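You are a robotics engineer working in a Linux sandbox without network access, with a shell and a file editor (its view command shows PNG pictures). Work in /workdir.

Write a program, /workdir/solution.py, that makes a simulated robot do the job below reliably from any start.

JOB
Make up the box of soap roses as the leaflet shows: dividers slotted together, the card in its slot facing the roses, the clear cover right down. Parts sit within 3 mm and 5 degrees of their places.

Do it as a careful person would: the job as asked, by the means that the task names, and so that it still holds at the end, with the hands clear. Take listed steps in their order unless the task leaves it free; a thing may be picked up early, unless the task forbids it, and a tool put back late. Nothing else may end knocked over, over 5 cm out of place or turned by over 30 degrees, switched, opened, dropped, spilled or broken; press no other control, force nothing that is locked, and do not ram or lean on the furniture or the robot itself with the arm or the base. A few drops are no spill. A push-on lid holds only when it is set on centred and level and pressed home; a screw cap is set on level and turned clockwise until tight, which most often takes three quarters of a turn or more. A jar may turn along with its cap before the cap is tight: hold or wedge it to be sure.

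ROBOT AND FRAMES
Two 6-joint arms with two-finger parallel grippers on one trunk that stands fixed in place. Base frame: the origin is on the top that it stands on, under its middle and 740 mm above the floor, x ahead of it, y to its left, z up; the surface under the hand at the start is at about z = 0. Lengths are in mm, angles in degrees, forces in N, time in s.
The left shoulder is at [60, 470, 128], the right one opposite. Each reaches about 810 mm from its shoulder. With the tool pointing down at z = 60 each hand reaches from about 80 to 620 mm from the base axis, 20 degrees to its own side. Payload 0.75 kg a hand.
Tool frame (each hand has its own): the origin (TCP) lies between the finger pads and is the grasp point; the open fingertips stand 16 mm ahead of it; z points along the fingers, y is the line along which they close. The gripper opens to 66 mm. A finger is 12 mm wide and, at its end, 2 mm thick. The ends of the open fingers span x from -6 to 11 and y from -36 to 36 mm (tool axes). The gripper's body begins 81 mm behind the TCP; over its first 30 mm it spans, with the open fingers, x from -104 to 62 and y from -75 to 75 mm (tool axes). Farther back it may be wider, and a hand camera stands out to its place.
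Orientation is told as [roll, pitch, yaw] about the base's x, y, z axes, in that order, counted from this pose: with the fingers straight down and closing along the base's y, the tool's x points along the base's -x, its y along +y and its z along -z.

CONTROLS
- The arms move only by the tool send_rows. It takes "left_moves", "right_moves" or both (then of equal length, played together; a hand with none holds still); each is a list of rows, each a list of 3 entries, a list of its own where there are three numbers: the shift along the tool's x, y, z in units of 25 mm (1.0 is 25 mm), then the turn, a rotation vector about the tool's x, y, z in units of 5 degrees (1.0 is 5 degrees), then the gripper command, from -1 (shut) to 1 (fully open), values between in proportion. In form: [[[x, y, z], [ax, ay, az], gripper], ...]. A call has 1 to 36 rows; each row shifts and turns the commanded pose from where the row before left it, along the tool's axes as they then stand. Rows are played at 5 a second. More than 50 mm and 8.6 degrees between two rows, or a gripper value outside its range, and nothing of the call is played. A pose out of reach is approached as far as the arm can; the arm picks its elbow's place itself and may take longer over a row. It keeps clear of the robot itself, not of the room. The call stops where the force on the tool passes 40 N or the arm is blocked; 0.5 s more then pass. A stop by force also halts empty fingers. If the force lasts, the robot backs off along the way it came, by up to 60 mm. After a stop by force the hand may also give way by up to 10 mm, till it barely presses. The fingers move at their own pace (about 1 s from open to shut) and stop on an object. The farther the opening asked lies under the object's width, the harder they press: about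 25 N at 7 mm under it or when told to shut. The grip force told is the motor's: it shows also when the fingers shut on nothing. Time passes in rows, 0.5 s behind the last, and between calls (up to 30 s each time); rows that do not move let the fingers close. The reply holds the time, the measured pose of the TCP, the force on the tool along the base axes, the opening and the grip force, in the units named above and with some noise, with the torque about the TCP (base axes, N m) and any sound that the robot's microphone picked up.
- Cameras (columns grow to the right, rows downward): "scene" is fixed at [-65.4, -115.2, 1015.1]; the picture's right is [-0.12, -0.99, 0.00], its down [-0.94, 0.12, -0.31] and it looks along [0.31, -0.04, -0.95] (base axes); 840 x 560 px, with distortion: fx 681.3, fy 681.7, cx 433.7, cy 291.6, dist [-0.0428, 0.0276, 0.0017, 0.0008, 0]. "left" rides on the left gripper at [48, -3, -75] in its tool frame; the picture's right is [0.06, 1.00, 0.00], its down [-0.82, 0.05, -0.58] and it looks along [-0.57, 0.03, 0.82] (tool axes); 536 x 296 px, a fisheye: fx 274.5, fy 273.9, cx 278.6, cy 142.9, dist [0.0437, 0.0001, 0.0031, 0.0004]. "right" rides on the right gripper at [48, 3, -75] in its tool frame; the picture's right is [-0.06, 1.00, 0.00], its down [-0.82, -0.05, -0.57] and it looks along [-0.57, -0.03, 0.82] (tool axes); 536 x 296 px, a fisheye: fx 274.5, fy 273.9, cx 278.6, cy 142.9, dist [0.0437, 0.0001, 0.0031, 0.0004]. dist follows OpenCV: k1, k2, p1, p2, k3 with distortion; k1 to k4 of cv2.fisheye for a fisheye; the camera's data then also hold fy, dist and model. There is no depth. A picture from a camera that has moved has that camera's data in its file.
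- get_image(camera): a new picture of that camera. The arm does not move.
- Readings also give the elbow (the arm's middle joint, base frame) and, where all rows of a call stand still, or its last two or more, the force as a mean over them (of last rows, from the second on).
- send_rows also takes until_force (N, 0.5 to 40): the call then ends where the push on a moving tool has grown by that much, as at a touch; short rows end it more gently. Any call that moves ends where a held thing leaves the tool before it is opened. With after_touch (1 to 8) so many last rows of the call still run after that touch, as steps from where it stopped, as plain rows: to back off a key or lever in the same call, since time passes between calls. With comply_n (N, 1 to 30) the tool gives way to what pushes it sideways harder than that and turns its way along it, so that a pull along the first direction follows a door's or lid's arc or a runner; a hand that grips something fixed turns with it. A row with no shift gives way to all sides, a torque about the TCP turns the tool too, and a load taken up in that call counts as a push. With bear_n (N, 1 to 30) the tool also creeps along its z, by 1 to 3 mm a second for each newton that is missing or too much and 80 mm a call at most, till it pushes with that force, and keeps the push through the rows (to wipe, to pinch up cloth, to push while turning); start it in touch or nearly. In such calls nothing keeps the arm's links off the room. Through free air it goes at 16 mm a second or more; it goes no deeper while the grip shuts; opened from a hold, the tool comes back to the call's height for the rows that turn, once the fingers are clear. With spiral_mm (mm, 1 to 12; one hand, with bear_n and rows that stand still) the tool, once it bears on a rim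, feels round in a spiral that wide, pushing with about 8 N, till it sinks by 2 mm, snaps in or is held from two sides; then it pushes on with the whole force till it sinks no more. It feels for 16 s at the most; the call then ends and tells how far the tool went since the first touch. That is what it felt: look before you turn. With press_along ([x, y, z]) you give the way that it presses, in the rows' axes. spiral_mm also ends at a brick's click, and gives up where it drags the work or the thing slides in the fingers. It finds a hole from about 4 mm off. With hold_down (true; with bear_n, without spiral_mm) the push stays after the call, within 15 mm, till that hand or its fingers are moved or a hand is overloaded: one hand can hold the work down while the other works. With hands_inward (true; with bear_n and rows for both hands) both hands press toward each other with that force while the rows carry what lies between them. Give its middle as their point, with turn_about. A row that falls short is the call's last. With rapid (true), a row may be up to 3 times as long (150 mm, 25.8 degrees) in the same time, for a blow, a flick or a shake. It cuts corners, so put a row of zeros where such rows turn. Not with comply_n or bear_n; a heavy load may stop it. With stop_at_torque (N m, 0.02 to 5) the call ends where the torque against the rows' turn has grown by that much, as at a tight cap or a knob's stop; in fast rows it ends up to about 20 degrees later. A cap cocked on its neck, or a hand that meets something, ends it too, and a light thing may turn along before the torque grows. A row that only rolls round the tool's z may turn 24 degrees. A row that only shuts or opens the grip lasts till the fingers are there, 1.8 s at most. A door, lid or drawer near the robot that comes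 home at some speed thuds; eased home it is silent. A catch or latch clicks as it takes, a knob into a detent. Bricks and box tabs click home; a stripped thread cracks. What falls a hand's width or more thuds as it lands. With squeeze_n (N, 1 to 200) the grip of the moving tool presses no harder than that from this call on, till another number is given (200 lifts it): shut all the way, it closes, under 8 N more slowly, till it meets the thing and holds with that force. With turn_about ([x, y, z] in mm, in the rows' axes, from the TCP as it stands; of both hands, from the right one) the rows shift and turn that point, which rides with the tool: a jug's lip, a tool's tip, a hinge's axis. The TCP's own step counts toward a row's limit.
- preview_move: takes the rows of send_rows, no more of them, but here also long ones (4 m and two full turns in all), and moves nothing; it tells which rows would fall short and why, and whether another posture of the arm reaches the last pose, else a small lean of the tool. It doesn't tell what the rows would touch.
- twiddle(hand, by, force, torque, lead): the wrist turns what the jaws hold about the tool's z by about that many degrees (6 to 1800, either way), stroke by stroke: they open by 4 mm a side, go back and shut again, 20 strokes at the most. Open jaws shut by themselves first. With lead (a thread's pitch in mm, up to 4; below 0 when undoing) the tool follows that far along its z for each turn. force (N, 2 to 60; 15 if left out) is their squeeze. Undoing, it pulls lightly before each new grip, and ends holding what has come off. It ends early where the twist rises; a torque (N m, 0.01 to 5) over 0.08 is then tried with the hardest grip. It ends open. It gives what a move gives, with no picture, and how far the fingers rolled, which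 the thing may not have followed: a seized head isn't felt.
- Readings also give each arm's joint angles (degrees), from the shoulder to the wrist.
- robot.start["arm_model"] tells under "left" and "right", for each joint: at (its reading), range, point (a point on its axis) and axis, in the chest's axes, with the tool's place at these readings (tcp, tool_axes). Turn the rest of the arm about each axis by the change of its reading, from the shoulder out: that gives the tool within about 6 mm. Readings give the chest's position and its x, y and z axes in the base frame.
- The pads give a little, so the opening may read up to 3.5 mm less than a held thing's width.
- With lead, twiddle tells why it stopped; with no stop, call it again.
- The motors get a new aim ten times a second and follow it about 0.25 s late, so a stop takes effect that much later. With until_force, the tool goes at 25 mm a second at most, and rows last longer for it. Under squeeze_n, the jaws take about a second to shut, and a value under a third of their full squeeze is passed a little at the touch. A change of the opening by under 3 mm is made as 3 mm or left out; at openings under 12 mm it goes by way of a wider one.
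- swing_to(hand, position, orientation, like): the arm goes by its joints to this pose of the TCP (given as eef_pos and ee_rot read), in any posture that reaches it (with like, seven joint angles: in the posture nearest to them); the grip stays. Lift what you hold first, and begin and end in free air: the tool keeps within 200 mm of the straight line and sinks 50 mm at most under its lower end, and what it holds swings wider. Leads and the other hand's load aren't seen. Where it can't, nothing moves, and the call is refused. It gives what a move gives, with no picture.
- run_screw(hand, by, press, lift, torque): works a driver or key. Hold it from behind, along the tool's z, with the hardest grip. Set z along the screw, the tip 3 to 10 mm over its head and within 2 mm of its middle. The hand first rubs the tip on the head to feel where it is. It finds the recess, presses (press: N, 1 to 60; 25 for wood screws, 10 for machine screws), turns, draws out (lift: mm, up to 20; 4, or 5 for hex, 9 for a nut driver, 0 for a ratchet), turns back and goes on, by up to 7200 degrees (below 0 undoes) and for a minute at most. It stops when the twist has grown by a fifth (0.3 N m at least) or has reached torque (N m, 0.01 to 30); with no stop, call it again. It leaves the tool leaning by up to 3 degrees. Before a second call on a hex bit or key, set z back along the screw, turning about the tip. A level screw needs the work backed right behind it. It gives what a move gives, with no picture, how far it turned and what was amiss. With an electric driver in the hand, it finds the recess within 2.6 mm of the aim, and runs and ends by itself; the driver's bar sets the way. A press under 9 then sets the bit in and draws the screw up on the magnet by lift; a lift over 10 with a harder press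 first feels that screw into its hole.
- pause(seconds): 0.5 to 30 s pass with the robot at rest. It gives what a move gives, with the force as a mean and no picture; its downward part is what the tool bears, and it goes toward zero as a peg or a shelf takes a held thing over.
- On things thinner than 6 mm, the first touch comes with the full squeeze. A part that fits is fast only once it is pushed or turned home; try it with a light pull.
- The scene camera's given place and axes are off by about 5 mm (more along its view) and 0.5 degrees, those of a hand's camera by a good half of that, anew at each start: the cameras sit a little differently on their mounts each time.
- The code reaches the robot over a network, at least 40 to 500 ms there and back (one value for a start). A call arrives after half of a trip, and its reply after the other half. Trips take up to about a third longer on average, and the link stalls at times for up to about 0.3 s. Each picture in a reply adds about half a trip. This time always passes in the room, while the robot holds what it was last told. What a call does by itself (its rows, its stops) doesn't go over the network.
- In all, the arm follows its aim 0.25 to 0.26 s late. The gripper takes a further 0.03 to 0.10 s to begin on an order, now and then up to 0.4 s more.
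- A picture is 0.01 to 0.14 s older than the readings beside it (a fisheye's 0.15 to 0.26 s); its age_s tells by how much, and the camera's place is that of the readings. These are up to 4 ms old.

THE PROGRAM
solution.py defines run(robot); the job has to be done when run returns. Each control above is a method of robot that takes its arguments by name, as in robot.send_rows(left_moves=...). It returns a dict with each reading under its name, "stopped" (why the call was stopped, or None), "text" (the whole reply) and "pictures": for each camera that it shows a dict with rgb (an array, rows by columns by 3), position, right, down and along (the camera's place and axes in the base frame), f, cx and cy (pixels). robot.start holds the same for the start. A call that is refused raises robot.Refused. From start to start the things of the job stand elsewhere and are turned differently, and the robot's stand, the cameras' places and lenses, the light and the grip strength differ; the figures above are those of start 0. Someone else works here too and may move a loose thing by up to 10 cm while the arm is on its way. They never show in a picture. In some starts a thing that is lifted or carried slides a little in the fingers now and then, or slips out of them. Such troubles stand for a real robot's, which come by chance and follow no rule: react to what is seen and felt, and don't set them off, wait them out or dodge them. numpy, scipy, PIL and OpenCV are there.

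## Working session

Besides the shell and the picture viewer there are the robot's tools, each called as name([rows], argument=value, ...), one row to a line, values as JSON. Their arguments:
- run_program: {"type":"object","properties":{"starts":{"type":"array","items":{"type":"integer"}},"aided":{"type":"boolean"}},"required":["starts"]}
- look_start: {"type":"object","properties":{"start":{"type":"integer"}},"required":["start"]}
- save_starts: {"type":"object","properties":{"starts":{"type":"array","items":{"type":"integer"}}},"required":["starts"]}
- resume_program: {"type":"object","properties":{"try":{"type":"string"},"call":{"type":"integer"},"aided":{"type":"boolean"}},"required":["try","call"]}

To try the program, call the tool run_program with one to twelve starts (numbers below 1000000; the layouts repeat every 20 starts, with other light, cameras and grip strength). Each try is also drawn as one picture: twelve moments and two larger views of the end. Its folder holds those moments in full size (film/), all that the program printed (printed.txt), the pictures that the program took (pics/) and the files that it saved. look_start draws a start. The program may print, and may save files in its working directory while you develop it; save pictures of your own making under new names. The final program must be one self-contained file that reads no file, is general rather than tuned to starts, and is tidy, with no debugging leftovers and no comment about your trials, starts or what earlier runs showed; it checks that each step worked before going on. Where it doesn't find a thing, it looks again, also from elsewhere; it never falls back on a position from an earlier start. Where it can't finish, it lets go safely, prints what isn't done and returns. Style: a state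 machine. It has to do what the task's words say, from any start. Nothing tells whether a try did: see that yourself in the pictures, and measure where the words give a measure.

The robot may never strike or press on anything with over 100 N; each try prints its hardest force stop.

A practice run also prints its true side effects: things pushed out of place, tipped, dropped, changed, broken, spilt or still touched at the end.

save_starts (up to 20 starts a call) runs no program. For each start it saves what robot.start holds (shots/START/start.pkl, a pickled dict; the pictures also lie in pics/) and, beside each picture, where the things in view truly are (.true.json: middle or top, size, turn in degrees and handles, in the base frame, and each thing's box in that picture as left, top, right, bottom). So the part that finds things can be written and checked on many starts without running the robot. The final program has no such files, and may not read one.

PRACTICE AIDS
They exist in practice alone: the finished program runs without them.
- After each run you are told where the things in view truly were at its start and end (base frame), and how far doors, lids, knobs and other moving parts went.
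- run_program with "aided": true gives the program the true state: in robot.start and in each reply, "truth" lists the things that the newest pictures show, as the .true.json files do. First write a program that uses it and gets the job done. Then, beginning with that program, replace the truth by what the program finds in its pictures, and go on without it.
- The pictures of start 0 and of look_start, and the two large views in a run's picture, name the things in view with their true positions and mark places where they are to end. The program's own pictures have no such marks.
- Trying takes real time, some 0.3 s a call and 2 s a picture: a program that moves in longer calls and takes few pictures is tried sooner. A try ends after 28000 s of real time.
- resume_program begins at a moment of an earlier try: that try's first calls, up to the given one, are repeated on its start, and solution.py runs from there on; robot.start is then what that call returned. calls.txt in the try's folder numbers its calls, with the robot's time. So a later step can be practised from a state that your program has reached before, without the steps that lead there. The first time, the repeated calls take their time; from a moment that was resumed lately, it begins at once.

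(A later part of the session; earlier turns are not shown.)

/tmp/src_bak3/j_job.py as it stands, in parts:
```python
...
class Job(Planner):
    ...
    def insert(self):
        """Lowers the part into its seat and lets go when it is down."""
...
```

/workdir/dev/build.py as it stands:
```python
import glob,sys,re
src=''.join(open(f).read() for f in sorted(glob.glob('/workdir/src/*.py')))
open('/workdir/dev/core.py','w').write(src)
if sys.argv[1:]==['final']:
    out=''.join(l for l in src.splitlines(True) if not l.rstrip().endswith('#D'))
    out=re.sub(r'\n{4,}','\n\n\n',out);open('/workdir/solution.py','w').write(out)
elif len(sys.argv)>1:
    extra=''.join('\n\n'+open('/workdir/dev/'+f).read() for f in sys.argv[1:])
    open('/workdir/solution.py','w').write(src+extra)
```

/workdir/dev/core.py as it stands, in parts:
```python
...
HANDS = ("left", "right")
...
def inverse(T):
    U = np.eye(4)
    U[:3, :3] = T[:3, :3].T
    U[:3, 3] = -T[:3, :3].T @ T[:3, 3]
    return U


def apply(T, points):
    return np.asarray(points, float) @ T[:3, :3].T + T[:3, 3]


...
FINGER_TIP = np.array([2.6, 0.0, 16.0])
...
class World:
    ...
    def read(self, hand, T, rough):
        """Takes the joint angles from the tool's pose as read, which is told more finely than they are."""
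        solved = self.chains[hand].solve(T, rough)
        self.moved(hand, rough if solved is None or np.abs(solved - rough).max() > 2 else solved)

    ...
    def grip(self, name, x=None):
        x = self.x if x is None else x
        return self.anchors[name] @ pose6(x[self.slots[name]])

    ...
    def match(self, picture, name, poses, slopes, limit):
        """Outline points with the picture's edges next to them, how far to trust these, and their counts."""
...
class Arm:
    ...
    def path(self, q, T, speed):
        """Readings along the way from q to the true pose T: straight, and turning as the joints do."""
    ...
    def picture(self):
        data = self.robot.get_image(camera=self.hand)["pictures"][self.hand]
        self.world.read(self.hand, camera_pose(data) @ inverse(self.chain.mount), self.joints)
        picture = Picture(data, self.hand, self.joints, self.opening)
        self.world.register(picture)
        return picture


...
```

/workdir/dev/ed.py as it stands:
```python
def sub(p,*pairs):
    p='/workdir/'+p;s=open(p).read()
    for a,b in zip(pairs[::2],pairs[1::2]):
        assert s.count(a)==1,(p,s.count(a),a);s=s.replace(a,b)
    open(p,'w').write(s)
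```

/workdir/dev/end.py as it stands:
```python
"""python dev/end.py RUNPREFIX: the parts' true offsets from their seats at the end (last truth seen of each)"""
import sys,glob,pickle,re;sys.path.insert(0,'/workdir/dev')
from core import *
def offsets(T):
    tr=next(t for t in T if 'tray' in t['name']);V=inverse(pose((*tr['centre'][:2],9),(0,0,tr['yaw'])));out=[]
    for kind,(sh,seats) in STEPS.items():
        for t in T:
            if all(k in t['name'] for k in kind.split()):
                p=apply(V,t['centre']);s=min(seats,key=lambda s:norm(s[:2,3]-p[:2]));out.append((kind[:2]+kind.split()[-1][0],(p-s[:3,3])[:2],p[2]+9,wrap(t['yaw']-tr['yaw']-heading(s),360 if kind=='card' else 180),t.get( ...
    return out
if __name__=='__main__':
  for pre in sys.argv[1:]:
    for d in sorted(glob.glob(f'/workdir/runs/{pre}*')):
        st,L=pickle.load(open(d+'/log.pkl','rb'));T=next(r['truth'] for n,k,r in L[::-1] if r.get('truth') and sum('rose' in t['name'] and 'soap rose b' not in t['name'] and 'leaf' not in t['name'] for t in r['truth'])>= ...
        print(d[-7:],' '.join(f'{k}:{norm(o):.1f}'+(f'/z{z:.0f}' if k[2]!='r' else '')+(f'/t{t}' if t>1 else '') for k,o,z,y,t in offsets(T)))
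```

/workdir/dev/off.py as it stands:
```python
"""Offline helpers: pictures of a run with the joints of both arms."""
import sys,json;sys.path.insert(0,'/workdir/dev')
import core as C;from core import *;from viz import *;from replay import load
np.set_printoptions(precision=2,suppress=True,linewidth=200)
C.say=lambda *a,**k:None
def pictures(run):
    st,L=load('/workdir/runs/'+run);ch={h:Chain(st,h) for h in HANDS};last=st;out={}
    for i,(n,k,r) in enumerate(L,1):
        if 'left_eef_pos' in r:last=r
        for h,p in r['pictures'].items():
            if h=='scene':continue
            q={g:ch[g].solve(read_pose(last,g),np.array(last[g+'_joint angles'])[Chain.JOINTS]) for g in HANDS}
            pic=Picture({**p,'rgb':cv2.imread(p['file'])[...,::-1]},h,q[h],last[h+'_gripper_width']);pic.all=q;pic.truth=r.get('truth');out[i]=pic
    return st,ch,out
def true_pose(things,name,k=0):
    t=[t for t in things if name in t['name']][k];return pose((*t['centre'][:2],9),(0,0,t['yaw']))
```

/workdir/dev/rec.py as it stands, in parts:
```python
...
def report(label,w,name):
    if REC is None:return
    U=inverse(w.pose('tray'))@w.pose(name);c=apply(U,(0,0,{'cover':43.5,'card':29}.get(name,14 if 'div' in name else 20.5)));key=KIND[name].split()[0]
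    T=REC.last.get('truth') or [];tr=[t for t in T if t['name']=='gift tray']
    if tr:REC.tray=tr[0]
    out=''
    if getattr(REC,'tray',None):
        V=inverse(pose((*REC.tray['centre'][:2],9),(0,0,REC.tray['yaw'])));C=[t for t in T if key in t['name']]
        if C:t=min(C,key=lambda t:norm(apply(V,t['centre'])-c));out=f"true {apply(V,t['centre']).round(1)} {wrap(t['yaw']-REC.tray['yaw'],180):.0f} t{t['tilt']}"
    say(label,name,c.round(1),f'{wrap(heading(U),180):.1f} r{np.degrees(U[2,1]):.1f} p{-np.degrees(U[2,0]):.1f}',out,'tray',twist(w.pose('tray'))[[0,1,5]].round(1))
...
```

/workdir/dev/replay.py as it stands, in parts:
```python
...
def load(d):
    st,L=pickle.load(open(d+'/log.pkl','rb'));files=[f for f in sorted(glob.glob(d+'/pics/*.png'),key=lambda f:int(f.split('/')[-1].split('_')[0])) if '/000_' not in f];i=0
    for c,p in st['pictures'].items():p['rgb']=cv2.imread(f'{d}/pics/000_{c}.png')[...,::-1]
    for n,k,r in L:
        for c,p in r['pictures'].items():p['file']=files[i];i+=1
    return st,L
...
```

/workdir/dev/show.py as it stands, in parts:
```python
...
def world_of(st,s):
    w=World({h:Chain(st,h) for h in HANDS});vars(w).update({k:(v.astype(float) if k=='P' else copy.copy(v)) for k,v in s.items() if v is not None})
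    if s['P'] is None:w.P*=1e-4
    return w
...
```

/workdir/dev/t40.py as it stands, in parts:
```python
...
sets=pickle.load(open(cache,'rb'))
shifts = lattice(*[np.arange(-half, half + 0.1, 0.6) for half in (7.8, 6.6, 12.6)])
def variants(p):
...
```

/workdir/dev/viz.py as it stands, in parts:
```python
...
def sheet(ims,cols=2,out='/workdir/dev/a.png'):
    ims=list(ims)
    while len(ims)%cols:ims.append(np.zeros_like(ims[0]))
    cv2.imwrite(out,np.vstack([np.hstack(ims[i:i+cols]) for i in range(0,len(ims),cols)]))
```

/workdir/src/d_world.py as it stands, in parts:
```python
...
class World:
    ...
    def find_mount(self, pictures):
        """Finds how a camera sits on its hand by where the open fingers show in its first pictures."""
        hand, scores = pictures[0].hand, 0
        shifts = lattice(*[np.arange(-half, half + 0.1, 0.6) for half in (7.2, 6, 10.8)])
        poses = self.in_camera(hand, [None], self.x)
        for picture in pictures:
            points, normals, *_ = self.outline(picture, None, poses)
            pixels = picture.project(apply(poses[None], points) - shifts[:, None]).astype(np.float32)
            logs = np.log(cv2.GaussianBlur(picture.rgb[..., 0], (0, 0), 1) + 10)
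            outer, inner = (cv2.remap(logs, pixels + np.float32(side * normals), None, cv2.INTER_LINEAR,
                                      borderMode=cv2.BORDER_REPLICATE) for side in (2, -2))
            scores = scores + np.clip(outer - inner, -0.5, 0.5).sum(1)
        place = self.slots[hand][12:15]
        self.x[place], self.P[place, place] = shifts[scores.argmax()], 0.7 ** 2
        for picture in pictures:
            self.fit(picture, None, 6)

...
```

```bash
cd /workdir; sed -i 's/ps\[:2\]/ps[:int(sys.argv[1])]/' dev/t40.py; export OMP_NUM_THREADS=1; (python dev/t40.py 3 > /tmp/o3 &  python dev/t40.py 1 > /tmp/o1; wait); cat /tmp/o1 /tmp/o3; python - <<'E'
import pickle,cv2,numpy as np,sys
sys.path.insert(0,'dev');from viz import sheet
s=pickle.load(open('/tmp/mount_sets.pkl','rb'))
sheet([cv2.imread(p['file']) for k in (('start4','left'),('start9','left')) for p,o in s[k][1][:3]],3)
E
```

```text
log 76 median 0.74 worst d 8.5 [(1.03, '66', 'r'), (0.95, '15', 'r'), (0.92, '9', 'r'), (0.89, '30', 'r'), (0.87, '14', 'r'), (0.86, '79', 'r')]
sum.5 76 median 0.71 worst d 1.1 [(0.8, '36', 'r'), (0.79, '9', 'r'), (0.79, '19', 'r'), (0.79, '18', 'r'), (0.79, '13', 'l'), (0.78, '33', 'r')]
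sum.8 76 median 0.72 worst d 1.1 [(0.82, '33', 'r'), (0.82, '9', 'r'), (0.81, '19', 'r'), (0.81, '36', 'r'), (0.8, '30', 'l'), (0.79, '14', 'l')]
sum2 76 median 0.72 worst d 1.1 [(0.86, '30', 'l'), (0.83, '9', 'r'), (0.83, '36', 'r'), (0.83, '15', 'r'), (0.83, '19', 'r'), (0.82, '75', 'r')]
2chr 76 median 0.72 worst d 1.1 [(0.83, '33', 'r'), (0.81, '13', 'l'), (0.81, '14', 'l'), (0.81, '30', 'l'), (0.8, '19', 'r'), (0.8, '18', 'r')]
rb 76 median 0.71 worst d 1.1 [(0.81, '9', 'r'), (0.81, '36', 'r'), (0.8, '33', 'r'), (0.8, '19', 'r'), (0.79, '30', 'l'), (0.79, '18', 'r')]
r-b 76 median 0.71 worst d 1.1 [(0.81, '36', 'r'), (0.81, '9', 'r'), (0.81, '33', 'r'), (0.8, '19', 'r'), (0.8, '13', 'r'), (0.79, '30', 'l')]
[2.05 1.78 3.51 0.17 0.25 0.18] [3.98 4.22 7.96 0.51 0.67 0.54]
log 76 median 0.74 worst d 6.7 [(1.01, '9', 'l'), (0.97, '66', 'r'), (0.92, '4', 'l'), (0.88, '66', 'l'), (0.88, '74', 'l'), (0.87, '20', 'r')]
sum.5 76 median 0.69 worst d 1.2 [(0.84, '4', 'l'), (0.8, '2', 'r'), (0.79, '9', 'l'), (0.77, '66', 'r'), (0.74, '78', 'r'), (0.74, '7', 'r')]
sum.8 76 median 0.68 worst d 1.1 [(0.83, '4', 'l'), (0.81, '2', 'r'), (0.78, '66', 'r'), (0.76, '78', 'r'), (0.76, '14', 'l'), (0.76, '9', 'r')]
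sum2 76 median 0.69 worst d 1.1 [(0.83, '4', 'l'), (0.81, '2', 'r'), (0.8, '66', 'r'), (0.77, '14', 'l'), (0.77, '9', 'r'), (0.76, '78', 'r')]
2chr 76 median 0.68 worst d 1.2 [(0.82, '4', 'l'), (0.8, '2', 'r'), (0.75, '78', 'r'), (0.75, '14', 'l'), (0.75, '66', 'r'), (0.75, '23', 'r')]
rb 76 median 0.68 worst d 1.2 [(0.84, '4', 'l'), (0.8, '2', 'r'), (0.77, '9', 'l'), (0.77, '66', 'r'), (0.75, '78', 'r'), (0.74, '14', 'l')]
r-b 76 median 0.68 worst d 1.1 [(0.84, '4', 'l'), (0.8, '2', 'r'), (0.77, '66', 'r'), (0.77, '28', 'l'), (0.76, '9', 'l'), (0.75, '78', 'r')]
[2.05 1.78 3.51 0.17 0.25 0.18] [3.98 4.22 7.96 0.51 0.67 0.54]
```

View /workdir/dev/a.png

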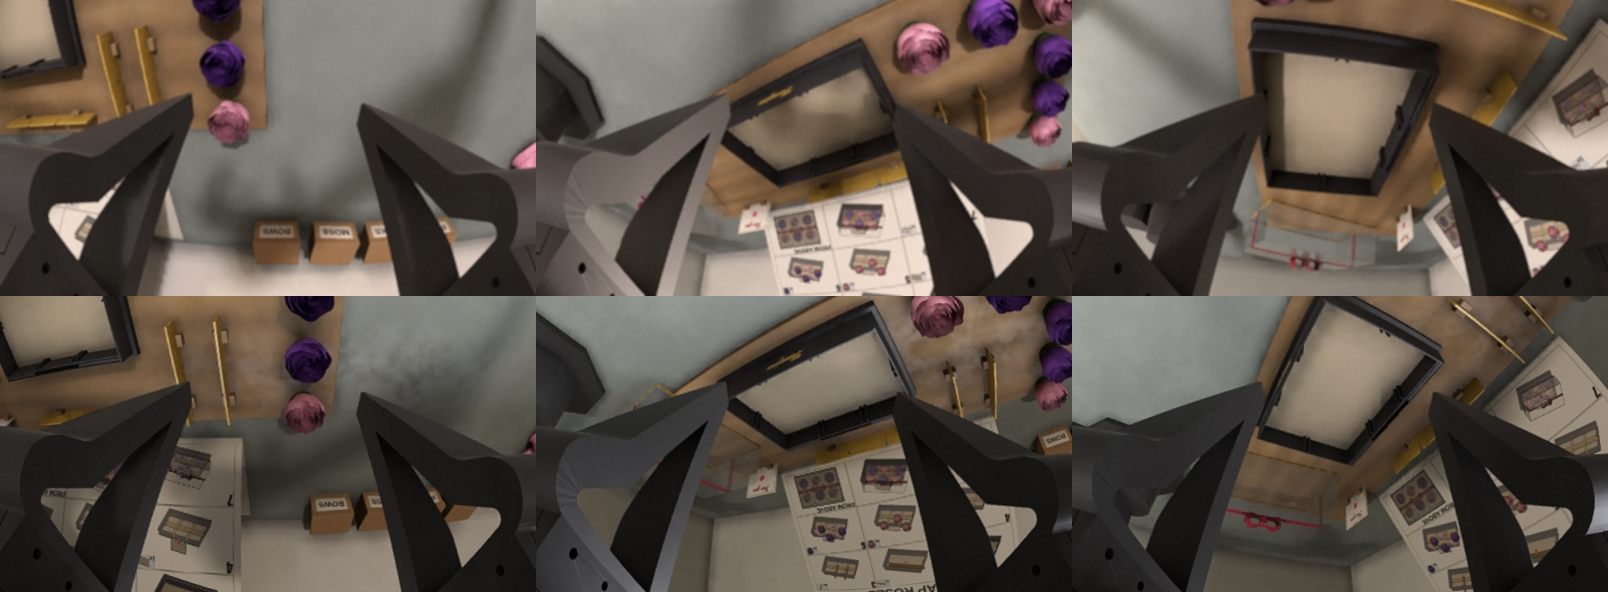

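```bash
cd /workdir; cp -r src /tmp/src_bak6; python - <<'E'
import sys;sys.path.insert(0,'dev')
from ed import sub
sub('src/d_world.py','''            logs = np.log(cv2.GaussianBlur(picture.rgb[..., 0], (0, 0), 1) + 10)
            outer, inner = (cv2.remap(logs, pixels + np.float32(side * normals), None, cv2.INTER_LINEAR,
                                      borderMode=cv2.BORDER_REPLICATE) for side in (2, -2))
            scores = scores + np.clip(outer - inner, -0.5, 0.5).sum(1)
''','''            soft = cv2.GaussianBlur(picture.rgb, (0, 0), 1)
            vivid = soft[..., 0] + 2 * np.ptp(soft, axis=2)     # the fingers are dark and have no colour
            outer, inner = (cv2.remap(vivid, pixels + np.float32(side * normals), None, cv2.INTER_LINEAR,
                                      borderMode=cv2.BORDER_REPLICATE) for side in (2, -2))
            scores = scores + np.clip((outer - inner) / picture.level, -0.7, 0.7).sum(1)
''','(7.2, 6, 10.8)','(7.8, 6.6, 12.6)')
E
grep -n 'card' runs/021_start64/debug.txt | cut -c1-170; python dev/end.py 021_start64
```

```text
20:[24] search card 0.94 [ 461.34 -364.25  -96.25] [-7. -7.]
146:[137] plan 0.0 card [ 0. 64.] right [ 0.  0. 43.  0.  0.  0.] True
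148:[140] confirm card True 95/104 55/55 40/49
149:[142] confirm card True 68/73 4/4 64/69
150:[142] before grip card [214.8 141.9  29. ] -0.4 r3.1 p-0.2 true [214.2 144.6  29. ] 0 t3 tray [ 311.3 -152.2  -88.5]
155:[149] confirm card True 37/45 2/5 35/40
156:[149] lifted card [215.  143.1  53.7] -0.6 r-0.1 p0.4 true [213.2 145.6  54. ] 0 t0 tray [ 311.3 -152.2  -88.5]
159:[153] confirm card True 136/169 70/76 66/93
160:[153] sight card [ 2.2 60.2 86. ] -0.5 r-2.0 p-0.3 true [ 2.2 62.  85. ] 0 t1 tray [ 310.7 -152.7  -88.6]
163:[157] confirm card True 135/161 66/73 69/88
164:[157] sight card [-0.2 64.6 75.3] 0.1 r-0.3 p-0.4 true [ 0.3 67.  74. ] 1 t3 tray [ 310.6 -152.6  -88.6]
171:[164] confirm card True 65/68 52/55 13/13
172:[164] sight card [ 1.6 66.5 50.7] -0.4 r0.2 p3.1 true [ 2.4 68.  50. ] 1 t4 tray [ 310.  -151.9  -88.4]
177:[169] confirm card True 61/97 36/43 25/54
178:[169] sight card [ 1.2 68.3 39.1] -0.2 r0.3 p-0.0 true [ 1.6 69.  39. ] 0 t3 tray [ 308.  -152.   -88.3]
181:[175] confirm card True 107/125 41/48 66/77
182:[175] sight card [ 0.6 66.9 39.5] 0.3 r-2.6 p0.0 true [ 1.6 69.  39. ] 0 t3 tray [ 308.  -151.9  -88.3]
184:[178] confirm card True 56/58 19/21 37/37
185:[178] misfit card 2.77
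start64 lod:0.8/z33 shd:0.5/z33 shd:0.8/z33 cac:5.3/z48 pir:1.2 pir:1.7 pir:0.7 pur:1.5 pur:1.1 pur:0.4 coc:1.0/z62
```

```bash
cd /workdir; sed -n 146,190p runs/021_start64/debug.txt | cut -c1-170; python dev/show.py 021_start64 s1.7 c2 157 169 175 178
```

```text
[137] plan 0.0 card [ 0. 64.] right [ 0.  0. 43.  0.  0.  0.] True
[137] == pick
[140] confirm card True 95/104 55/55 40/49
[142] confirm card True 68/73 4/4 64/69
[142] before grip card [214.8 141.9  29. ] -0.4 r3.1 p-0.2 true [214.2 144.6  29. ] 0 t3 tray [ 311.3 -152.2  -88.5]
[144] down 9 [-0.6 -0.1 -1. ]
[145] down 0 [1.6 0.5 0.2]
[146] at grip [-0.01  0.19 -1.94 -0.1   0.05 -0.2 ]
[147] shut 0.0 [-0.45  0.07 -1.83 -0.21  0.15 -0.19]
[149] confirm card True 37/45 2/5 35/40
[149] lifted card [215.  143.1  53.7] -0.6 r-0.1 p0.4 true [213.2 145.6  54. ] 0 t0 tray [ 311.3 -152.2  -88.5]
[149] == carry
[153] confirm tray True 389/416 96/105 293/311
[153] confirm card True 136/169 70/76 66/93
[153] sight card [ 2.2 60.2 86. ] -0.5 r-2.0 p-0.3 true [ 2.2 62.  85. ] 0 t1 tray [ 310.7 -152.7  -88.6]
[153] == line_up
[157] confirm tray True 405/426 102/109 303/318
[157] confirm card True 135/161 66/73 69/88
[157] sight card [-0.2 64.6 75.3] 0.1 r-0.3 p-0.4 true [ 0.3 67.  74. ] 1 t3 tray [ 310.6 -152.6  -88.6]
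[158] down 28.5 [1.8 1.3 5. ]
[160] == slide_in
[161] down 23.5 [0.8 0.4 2.6]
[162] down 18.6 [2.1 1.3 7. ]
[163] down 13.7 [ 2.  -1.4 -2.8]
[164] confirm tray True 254/263 90/96 164/166
[164] confirm card True 65/68 52/55 13/13
[164] sight card [ 1.6 66.5 50.7] -0.4 r0.2 p3.1 true [ 2.4 68.  50. ] 1 t4 tray [ 310.  -151.9  -88.4]
[165] down 8.8 [ 2.3 -1.5 -2. ]
[166] down 3.9 [ 1.4 -0.6 -2.9]
[167] down 0 [ 1.8 -0.4  0.4]
[169] confirm tray True 400/421 102/109 298/312
[169] confirm card True 61/97 36/43 25/54
[169] sight card [ 1.2 68.3 39.1] -0.2 r0.3 p-0.0 true [ 1.6 69.  39. ] 0 t3 tray [ 308.  -152.   -88.3]
[172] == check
[175] confirm tray True 440/455 135/139 306/316
[175] confirm card True 107/125 41/48 66/77
[175] sight card [ 0.6 66.9 39.5] 0.3 r-2.6 p0.0 true [ 1.6 69.  39. ] 0 t3 tray [ 308.  -151.9  -88.3]
[178] confirm tray True 219/227 44/44 175/183
[178] confirm card True 56/58 19/21 37/37
[178] misfit card 2.77
[178] == choose
[178] plan 1.49 pink rose 3 [  0. -35.] right [ 0.  0. 22.  0.  0.  0.] True
[178] == pick
[180] confirm pink rose 3 True 57/60 28/30 29/30
[182] confirm pink rose 3 True 60/60 29/29 31/31
```

View /workdir/dev/a.png

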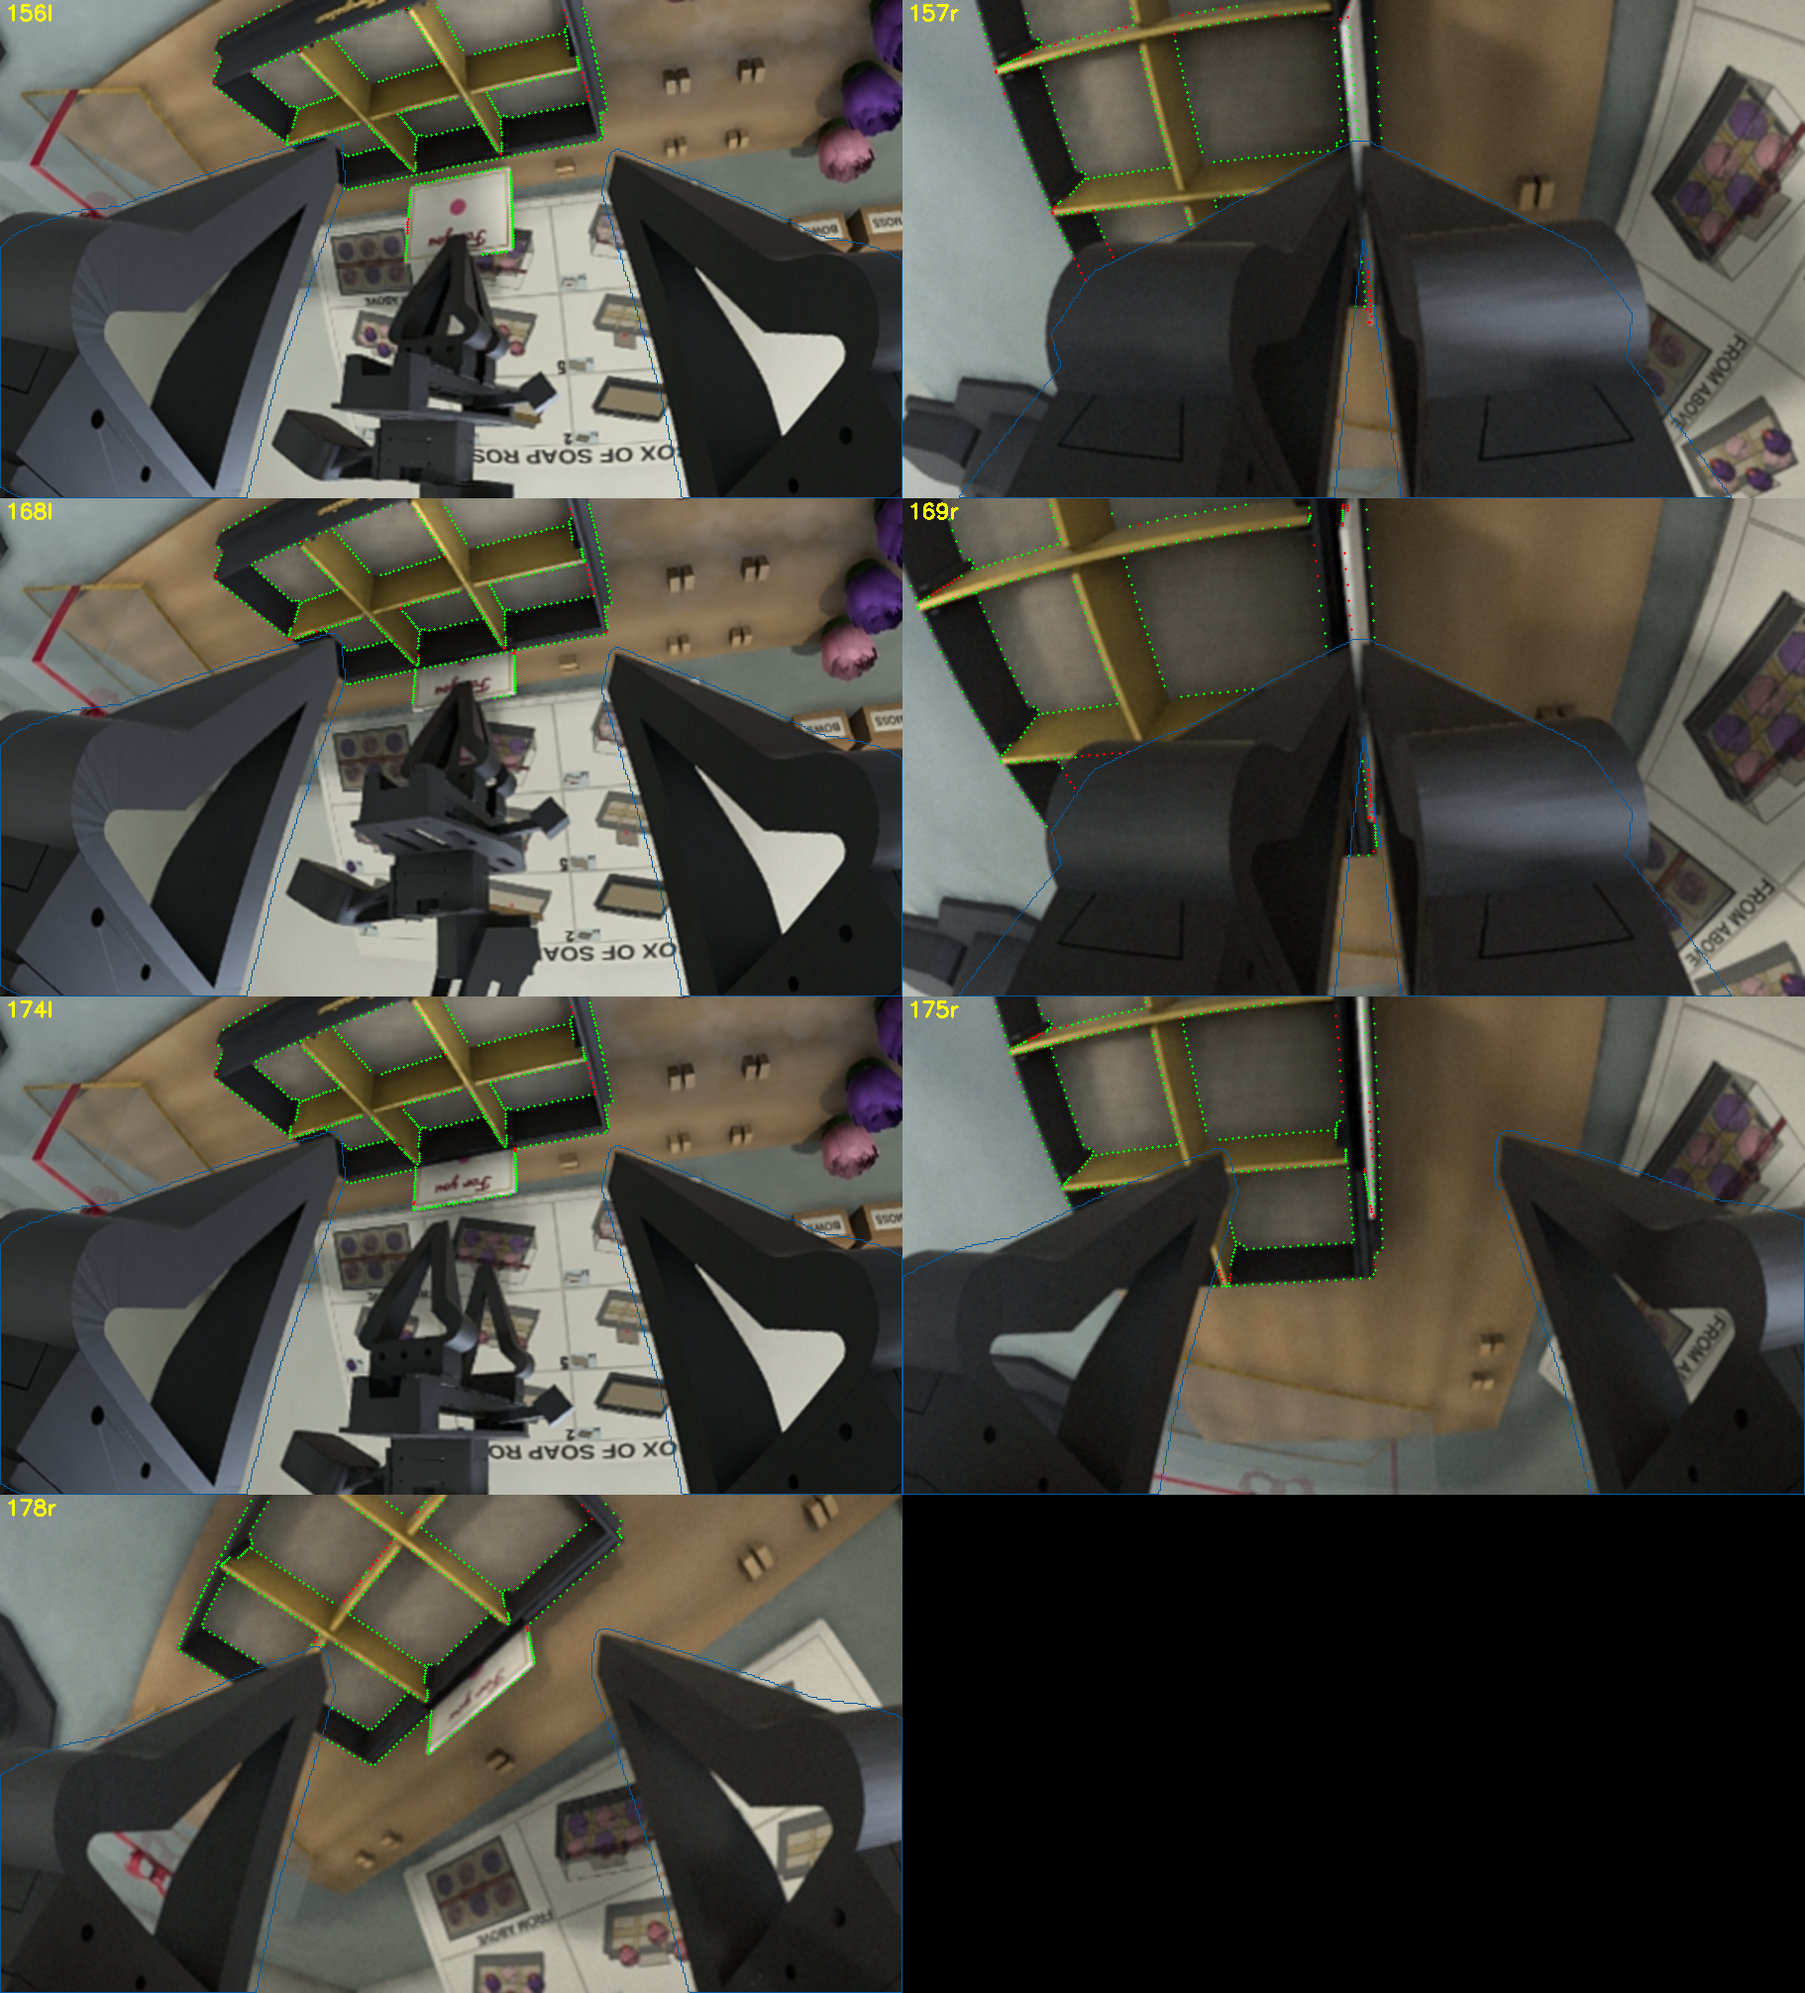

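```bash
cd /workdir; cat > dev/t41.py <<'E'
"""card: estimated pose in the fingers against the errors to truth"""
import sys,pickle,glob,os,re;sys.path.insert(0,'/workdir/dev')
from show import *
for d in sorted(sum((glob.glob('runs/'+a) for a in sys.argv[1:]),[])):
    st,L=load(d);S={s[1]:s for s in pickle.load(open(d+'/snaps.pkl','rb')) if s[0]=='post' and s[4]=='card'};out=[]
    for line in open(d+'/debug.txt'):
        m=re.match(r'\[(\d+)\] (sight|lifted) card \[(.*?)\] (\S+) r(\S+) p(\S+) true \[(.*?)\] (\S+) t(\d+)',line)
        if not m or int(m[1]) not in S:continue
        e,t=(np.array(m[k].split(),float) for k in (3,7));s=S[int(m[1])][2];w=world_of(st,s)
        if w.holders['card'] not in HANDS or t[2]<70 and m[2]=='sight':continue
        g=w.grip('card');sg=np.sign(g[1,1]);tip=apply(inverse(g),FINGER_TIP)
        out.append(f"{m[1]} roll{np.degrees(inverse(g)[1,2]):5.1f} y{tip[1]:4.1f} dy{e[1]-t[1]:5.1f} dz{e[2]-t[2]:4.1f} t{np.hypot(float(m[5]),float(m[6])):.1f}/{m[9]}")
    print(d[5:8],d[14:],' | '.join(out[:3]))
E
export OMP_NUM_THREADS=1; python dev/t41.py '019_*' '020_*' '021_*'
```

```text
019 18 222 roll  0.1 y 0.1 dy -1.1 dz 0.0 t0.8/1 | 226 roll  1.2 y-0.4 dy  0.5 dz-0.2 t1.0/0 | 230 roll  1.2 y-0.2 dy  0.1 dz 0.2 t0.6/1
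019 19 247 roll -0.2 y 0.0 dy -3.1 dz-0.4 t0.8/0 | 251 roll -0.5 y 0.2 dy -0.4 dz-1.1 t3.1/1 | 254 roll -0.5 y 0.2 dy -0.1 dz-1.6 t0.2/1
019 34 229 roll -0.1 y-0.1 dy  0.6 dz 0.6 t0.1/0 | 233 roll -0.6 y 0.1 dy  1.1 dz 0.3 t0.2/1 | 237 roll -0.6 y 0.1 dy  1.0 dz 0.8 t0.1/1
020 20 158 roll -0.3 y 0.0 dy -1.9 dz-0.2 t0.1/0 | 162 roll  1.4 y 0.2 dy -0.8 dz 0.4 t0.9/0 | 167 roll  1.5 y 0.2 dy -0.1 dz-0.2 t1.1/2
020 23 164 roll  0.3 y-0.3 dy  0.6 dz 0.4 t0.6/0 | 168 roll -0.6 y 0.4 dy  0.1 dz-1.2 t1.6/1 | 172 roll -0.7 y 0.4 dy  0.4 dz-0.6 t0.4/0
020 25 148 roll -0.1 y 0.1 dy -0.6 dz-0.8 t1.0/1 | 152 roll -0.4 y 0.1 dy -0.3 dz 0.7 t1.4/1 | 155 roll -0.4 y 0.1 dy  0.5 dz 0.3 t0.3/1
020 27 183 roll -0.8 y 0.6 dy  2.0 dz 0.3 t0.7/1 | 187 roll -0.6 y 0.6 dy -0.4 dz 0.2 t0.7/1 | 190 roll -0.7 y 0.6 dy -0.8 dz-0.2 t0.2/0
020 28 182 roll  0.0 y-0.0 dy -0.5 dz-0.3 t0.5/0 | 187 roll -0.0 y 0.1 dy -0.6 dz 0.1 t0.6/0 | 190 roll -0.1 y 0.1 dy -0.8 dz-0.2 t0.6/0
020 30 162 roll -0.2 y-0.0 dy -2.6 dz 0.2 t0.8/1 | 166 roll -0.9 y 0.4 dy  0.4 dz 0.6 t0.9/0 | 170 roll -1.0 y 0.5 dy  0.2 dz 0.3 t0.5/1
020 32 178 roll -0.1 y-0.0 dy -2.6 dz-1.4 t0.7/0 | 182 roll -0.6 y 0.2 dy  0.6 dz 1.2 t1.6/2 | 185 roll -0.6 y 0.2 dy -0.2 dz 1.0 t0.4/1
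020 33 168 roll -0.2 y 0.1 dy -3.2 dz 0.1 t0.5/0 | 172 roll  0.2 y 0.0 dy -0.3 dz 0.2 t0.4/0 | 176 roll  0.3 y-0.1 dy -0.1 dz-0.2 t0.1/1
020 36 174 roll  0.1 y 0.1 dy  0.8 dz 0.9 t0.8/0 | 179 roll  0.3 y 0.2 dy -0.7 dz 0.4 t1.0/1 | 184 roll  0.3 y 0.2 dy -1.0 dz-0.2 t0.1/0
020 37 154 roll -0.3 y 0.1 dy -1.0 dz 0.1 t0.1/0 | 159 roll -0.9 y 0.6 dy  0.1 dz 2.3 t1.9/0 | 165 roll  0.1 y-0.0 dy  0.4 dz 1.8 t1.4/2
020 41 172 roll -0.1 y 0.1 dy  0.2 dz-0.3 t0.7/0 | 176 roll -0.6 y 0.1 dy  0.0 dz 0.7 t1.4/2 | 180 roll -0.6 y 0.1 dy  0.0 dz 0.0 t0.2/1
020 54 151 roll -0.0 y 0.2 dy -0.1 dz-0.5 t0.3/0 | 155 roll -0.3 y-0.3 dy  0.4 dz 0.1 t0.8/2 | 160 roll -0.3 y-0.3 dy  0.5 dz 0.3 t0.3/1
021 54 149 roll  0.3 y 0.1 dy -0.2 dz-0.3 t0.4/0 | 153 roll -2.5 y-0.3 dy  1.2 dz 1.0 t2.8/1 | 156 roll -2.4 y-0.3 dy  1.6 dz 1.6 t0.5/3
021 61 158 roll -0.1 y 0.0 dy  2.5 dz-0.3 t0.7/0 | 162 roll -1.9 y-0.2 dy  1.1 dz 1.1 t1.5/1 | 166 roll -2.4 y-0.4 dy  1.8 dz 1.0 t0.2/2
021 62 152 roll  0.4 y-0.1 dy -1.0 dz 1.0 t1.4/1 | 156 roll  0.5 y-0.1 dy  0.0 dz-0.4 t1.8/2 | 161 roll  0.5 y-0.1 dy  0.0 dz-0.6 t0.3/1
021 64 149 roll -0.2 y-0.1 dy -2.5 dz-0.3 t0.4/0 | 153 roll  2.6 y 1.0 dy -1.8 dz 1.0 t2.0/1 | 157 roll  3.1 y 1.1 dy -2.4 dz 1.3 t0.5/3
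021 66 178 roll  1.2 y 0.2 dy -9.1 dz-0.3 t0.6/0 | 182 roll -1.7 y-1.4 dy -8.9 dz 4.4 t2.4/1 | 186 roll -1.7 y-1.5 dy -8.7 dz 4.4 t0.3/1
021 69 160 roll -0.3 y 0.0 dy -1.7 dz 0.3 t0.3/0 | 164 roll  3.5 y 0.0 dy -1.1 dz 0.3 t3.0/0 | 168 roll  3.5 y 0.1 dy -0.3 dz 0.4 t0.4/3
021 71 169 roll  0.2 y 0.1 dy  0.7 dz-0.2 t0.5/0 | 173 roll -0.4 y-0.0 dy -0.1 dz-0.1 t1.4/1 | 177 roll -0.5 y 0.0 dy  0.5 dz 0.7 t0.1/1
021 74 175 roll  0.6 y-0.0 dy -1.1 dz 0.6 t0.5/0 | 179 roll -1.4 y 0.1 dy  0.4 dz 1.6 t1.1/1 | 183 roll -1.5 y-0.0 dy  1.0 dz 1.3 t0.4/2
021 75 159 roll  0.1 y-0.0 dy  1.2 dz-0.6 t0.8/1 | 163 roll  3.0 y 0.6 dy -1.6 dz 1.2 t2.4/1 | 169 roll  3.5 y 0.8 dy -1.5 dz 1.7 t0.4/3
021 76 173 roll -0.1 y-0.0 dy  2.4 dz-0.4 t0.5/0 | 178 roll  1.7 y 0.6 dy -1.3 dz 0.4 t1.6/0 | 181 roll  2.0 y 0.6 dy -0.6 dz 1.1 t0.6/2
021 78 155 roll -0.2 y 0.0 dy  1.2 dz 0.2 t0.6/0 | 159 roll  1.5 y 0.2 dy -0.4 dz 0.6 t1.3/0 | 163 roll  1.5 y 0.2 dy -0.9 dz-0.3 t0.5/2
021 79 161 roll -0.1 y-0.0 dy -0.7 dz 0.4 t0.3/1 | 165 roll -0.4 y-0.0 dy  1.0 dz 2.7 t3.6/1 | 170 roll -0.5 y-0.0 dy  1.7 dz 2.5 t0.3/4
```

```bash
cd /workdir; cat dev/t33.py; cat dev/replay.py | head -80
```

```text
"""passive replay of the cover stage with the present code: python dev/t33.py [opts] RUNGLOB..."""
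import sys;sys.path.insert(0,'/workdir/dev')
from show import *
import pickle,glob,os,re
class Fake(Lookout):
    def __init__(s,w):s.world=w
def joints_at(st,L,ch,c):
    last=next(r for n,k,r in L[:c][::-1] if 'left_eef_pos' in r)
    return {g:ch[g].solve(read_pose(last,g),np.array(last[g+'_joint angles'])[Chain.JOINTS]) for g in HANDS}
def prepare(d):
    f='/tmp/cov_'+os.path.basename(d)+'.pkl'
    st,L=load(d);S=[s for s in pickle.load(open(d+'/snaps.pkl','rb')) if s[0]=='post']
    k=next((i for i,s in enumerate(S) if s[4]=='cover' and s[2]['holders'].get('cover') in HANDS),None)
    if k is None:return None
    w=world_of(st,S[k][2])
    if os.path.exists(f):w.P=pickle.load(open(f,'rb'))
    else:
        T=[s for s in S[:k] if s[4]=='tray'];T=T[:14]+T[14:-8:3]+T[-8:];v=world_of(st,T[0][2]);v.P*=0
        for h in HANDS:v.loosen(h,ARM_SIGMA*np.r_[[1]*12,[.03]*3,[1]*9]);v.loosen(h+' play',JOINT_NOISE)
        v.loosen('tray',STANDING*10)
        for s in T:
            P=v.P;v=world_of(st,s[2]);v.P=P
            for h in HANDS:v.loosen(h,np.full(len(ARM_SIGMA),ARM_DRIFT*14)[:6])
            v.loosen('tray',STANDING*.5);v.fit(picture_of(L,s[3][0]),'tray',3)
        w.P=v.P;pickle.dump(w.P,open(f,'wb'))
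    steps=[];state=None
    for line in open(d+'/debug.txt'):
        if m:=re.match(r'\[\d+\] == (\w+)',line):state=m[1]
        if (m:=re.match(r'\[(\d+)\] sight cover \[(.*?)\] (\S+) r(\S+) p(\S+) true \[(.*?)\] (\S+) t(\S+)',line)) and state!='check':
            c=int(m[1]);tags=list({s[3][0][0]:s[3][0] for s in S if s[1]==c}.values())
            steps.append((state,c,tags,np.array(m[6].split(),float),float(m[7]),float(m[8])))
        elif steps and state in('check','finish'):break
    return st,L,w,S[k],steps
def play_run(d,hook=None,most=6):
    r=prepare(d)
    if r is None:return
    st,L,w,s0,steps=r;f=Fake(w);hand=w.holders['cover'];out=[]
    w.put('cover',w.anchors['cover'],C.slack('cover')*.4,hand);f.confirm([picture_of(L,s0[3][0])],'cover')
    for state,c,tags,true,yaw,tilt in steps[:most]:
        for h,q in joints_at(st,L,w.chains,c).items():w.moved(h,q)
        ps=[picture_of(L,t) for t in tags];log=[]
        C.say=lambda *a,**k:log.append(a[2:]) if a[0]=='confirm' else None
        a=f.confirm(ps,'tray',C.NUDGE*(1 if state=='slide_in' else .3));b=f.confirm(ps,'cover',C.slack('cover')*{'carry':1,'line_up':.3}.get(state,.5))
        U=inverse(w.pose('tray'))@w.pose('cover');e=np.r_[apply(U,(0,0,43.5))-true,wrap(heading(U)-yaw,180),np.degrees(np.arccos(min(1,U[2,2])))-tilt]
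        out.append((state,c,e,a,b,log,w.x[w.slots['cover']].copy()))
        if hook:hook(d,state,c,w,ps)
    return out
if __name__=='__main__':
    from multiprocessing import Pool
    for a in sys.argv[1:]:
        if '=' in a:exec(a,vars(C))
    ds=sorted(d for a in sys.argv[1:] if '=' not in a and a!='v' for d in glob.glob('/workdir/runs/'+a))
    E={};R=[]
    for d,out in zip(ds,Pool(2).map(play_run,ds,1)):
        if not out:continue
        if 'v' in sys.argv:print(f'{os.path.basename(d):12}','|'.join(''.join(f'{v:5.1f}' for v in e)+('' if a else 'T')+('' if b else 'C') for s,c,e,a,b,_,_ in out[:4]))
        for s,c,e,a,b,log,g in out:
            E.setdefault(s,[]).append(e)
            R.extend([(l[1].matched+(-3,4,4))/np.maximum(l[1].expected,1),l[1].expected,k] for k,l in zip((0,1),(log[0],log[-1])))
            if not(a and b) or len(log)>2:print('   ',os.path.basename(d),c,log)
    for s,e in E.items():print(s,len(e),'rms',np.sqrt(np.mean(np.square(e),0)),'max',np.abs(e).max(0))
    for k in (0,1):print(k,'ratio',np.percentile([r[0] for r in R if r[2]==k],[0,5,50],axis=0).T.ravel(),'exp',np.percentile([r[1][0] for r in R if r[2]==k],[0,5,50]))
"""python dev/replay.py RUNDIR [new] [sSCALE] [cCOLS] calls...: replays a run offline; draws the overlays of the listed calls.
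A call may be N (all its overlays, merged per picture) or N:x:y:w:h (cropped)."""
import sys,pickle,glob,importlib.util,cv2,numpy as np
sys.path.insert(0,'/workdir/dev')
from viz import *
class End(BaseException):pass
def load(d):
    st,L=pickle.load(open(d+'/log.pkl','rb'));files=[f for f in sorted(glob.glob(d+'/pics/*.png'),key=lambda f:int(f.split('/')[-1].split('_')[0])) if '/000_' not in f];i=0
    for c,p in st['pictures'].items():p['rgb']=cv2.imread(f'{d}/pics/000_{c}.png')[...,::-1]
    for n,k,r in L:
        for c,p in r['pictures'].items():p['file']=files[i];i+=1
    return st,L
def module(path):
    sp=importlib.util.spec_from_file_location('sol',path);C=importlib.util.module_from_spec(sp);sp.loader.exec_module(C);return C
class Replay:
    Refused=ValueError
    def __init__(s,d,C,want=(),scale=1.5):s.start,s.L=load(d);s.i=0;s.C=C;s.want=want;s.ims={};s.scale=scale
    def __getattr__(s,name):
        def call(**kw):
            if s.i>=len(s.L) or (s.want and s.i>=max(s.want)):raise End
            n,k,r=s.L[s.i];s.i+=1
            if n!=name:print('diverged at',s.i);raise End
            for p in r['pictures'].values():p['rgb']=cv2.imread(p['file'])[...,::-1]
            return r
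        return call
    def show(s,i,w,pic,names):
        if i in s.want:
            key=(i,pic.hand,id(pic));s.ims[key]=overlay(s.C,w,pic,names,s.scale,base=s.ims.get(key))
    def sheet(s,cols):
        ims=[]
        for (i,h,_),im in s.ims.items():
            if s.want[i]:x,y,w,hh=[int(v*s.scale) for v in s.want[i]];im=cv2.getRectSubPix(im,(w,hh),(x,y))
            cv2.putText(im,f'{i}{h[0]}',(5,20),0,.7,(0,255,255),2);ims.append(im)
        if ims:sheet(ims,cols)
if __name__=='__main__':
    d='/workdir/runs/'+sys.argv[1];a=sys.argv[2:];C=module('/workdir/solution.py' if 'new' in a else d+'/solution.py')
    opt={v[0]:float(v[1:]) for v in a if v[0] in 'sc'}
    want={int(v.split(':')[0]):[int(u) for u in v.split(':')[1:]] for v in a if v[0].isdigit()}
    R=Replay(d,C,want,opt.get('s',1.4))
    try:C.run(R)
    except (End,C.Trouble):pass
    R.sheet(int(opt.get('c',2)))
```

```bash
cd /workdir; python - <<'E'
s=open('dev/t33.py').read()
s=s.replace('"""passive replay of the cover stage','"""NAME=card; passive replay of a part\'s stage').replace("class Fake","N=os.environ.get('NAME','card');MID={'cover':43.5,'card':29}.get(N,14)\nclass Fake")
s=s.replace("'/tmp/cov_'","'/tmp/cov_'+N.replace(' ','')").replace("sight cover \\[","sight '+N+r' \\[").replace("'cover'","N").replace("{N:43.5","{'cover':43.5").replace("(0,0,43.5)","(0,0,MID)")
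s=s.replace("T=T[:14]+T[14:-8:3]+T[-8:]","T=T[:14]+T[14:][:-8:3]+T[14:][-8:]")
s=s.replace("np.degrees(np.arccos(min(1,U[2,2])))-tilt]","np.degrees(np.arccos(min(1,U[2,2])))-tilt,np.degrees(inverse(w.grip(N))[1,2])]")
open('dev/t42.py','w').write(s)
E
export OMP_NUM_THREADS=1 OPENBLAS_NUM_THREADS=1; python dev/build.py; R="019_* 020_* 021_start5* 021_start6[1249] 021_start7*"; set -f; time python dev/t42.py $R;  time python dev/t42.py $R 'slack=lambda n:np.r_[2,.2,2,.2,3,.4]'
```

```text
carry 29 rms [1.41 1.11 1.32 0.56 1.18 1.64] max [3.98 2.29 2.85 1.45 2.93 3.46]
line_up 28 rms [1.46 1.15 1.3  0.51 1.35 1.75] max [4.43 2.15 3.53 1.32 2.59 3.48]
slide_in 51 rms [1.36 1.38 1.19 0.6  1.28 1.72] max [4.94 3.51 2.51 2.05 3.73 3.78]
0 ratio [0.8  0.86 0.92 0.75 0.88 0.97 0.8  0.85 0.95] exp [171.   183.81 354.25]
1 ratio [0.52 0.62 0.91 0.5  0.66 1.05 0.49 0.71 1.02] exp [ 38.    50.05 119.  ]
    020_start37 159 [(True, 356/376 76/86 280/290), (None, 65/124 29/39 36/85), (True, 87/130 27/39 60/91, 'x4')]
carry 29 rms [1.44 0.64 1.2  0.44 0.96 0.3 ] max [3.99 1.67 2.56 1.19 2.87 0.94]
line_up 28 rms [1.48 0.76 1.29 0.46 0.96 0.36] max [4.6  1.74 2.77 1.07 3.94 0.99]
slide_in 51 rms [1.29 1.02 1.27 0.57 0.9  0.38] max [5.04 2.56 2.51 1.96 4.63 1.07]
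0 ratio [0.8  0.86 0.92 0.76 0.88 0.97 0.8  0.85 0.95] exp [171.   179.9  354.62]
1 ratio [0.51 0.62 0.93 0.52 0.68 1.05 0.57 0.72 1.02] exp [ 37.  49. 118.]
real	1m59.231s
user	3m52.216s
sys	0m1.479s

real	0m40.232s
user	1m19.136s
sys	0m0.393s
```

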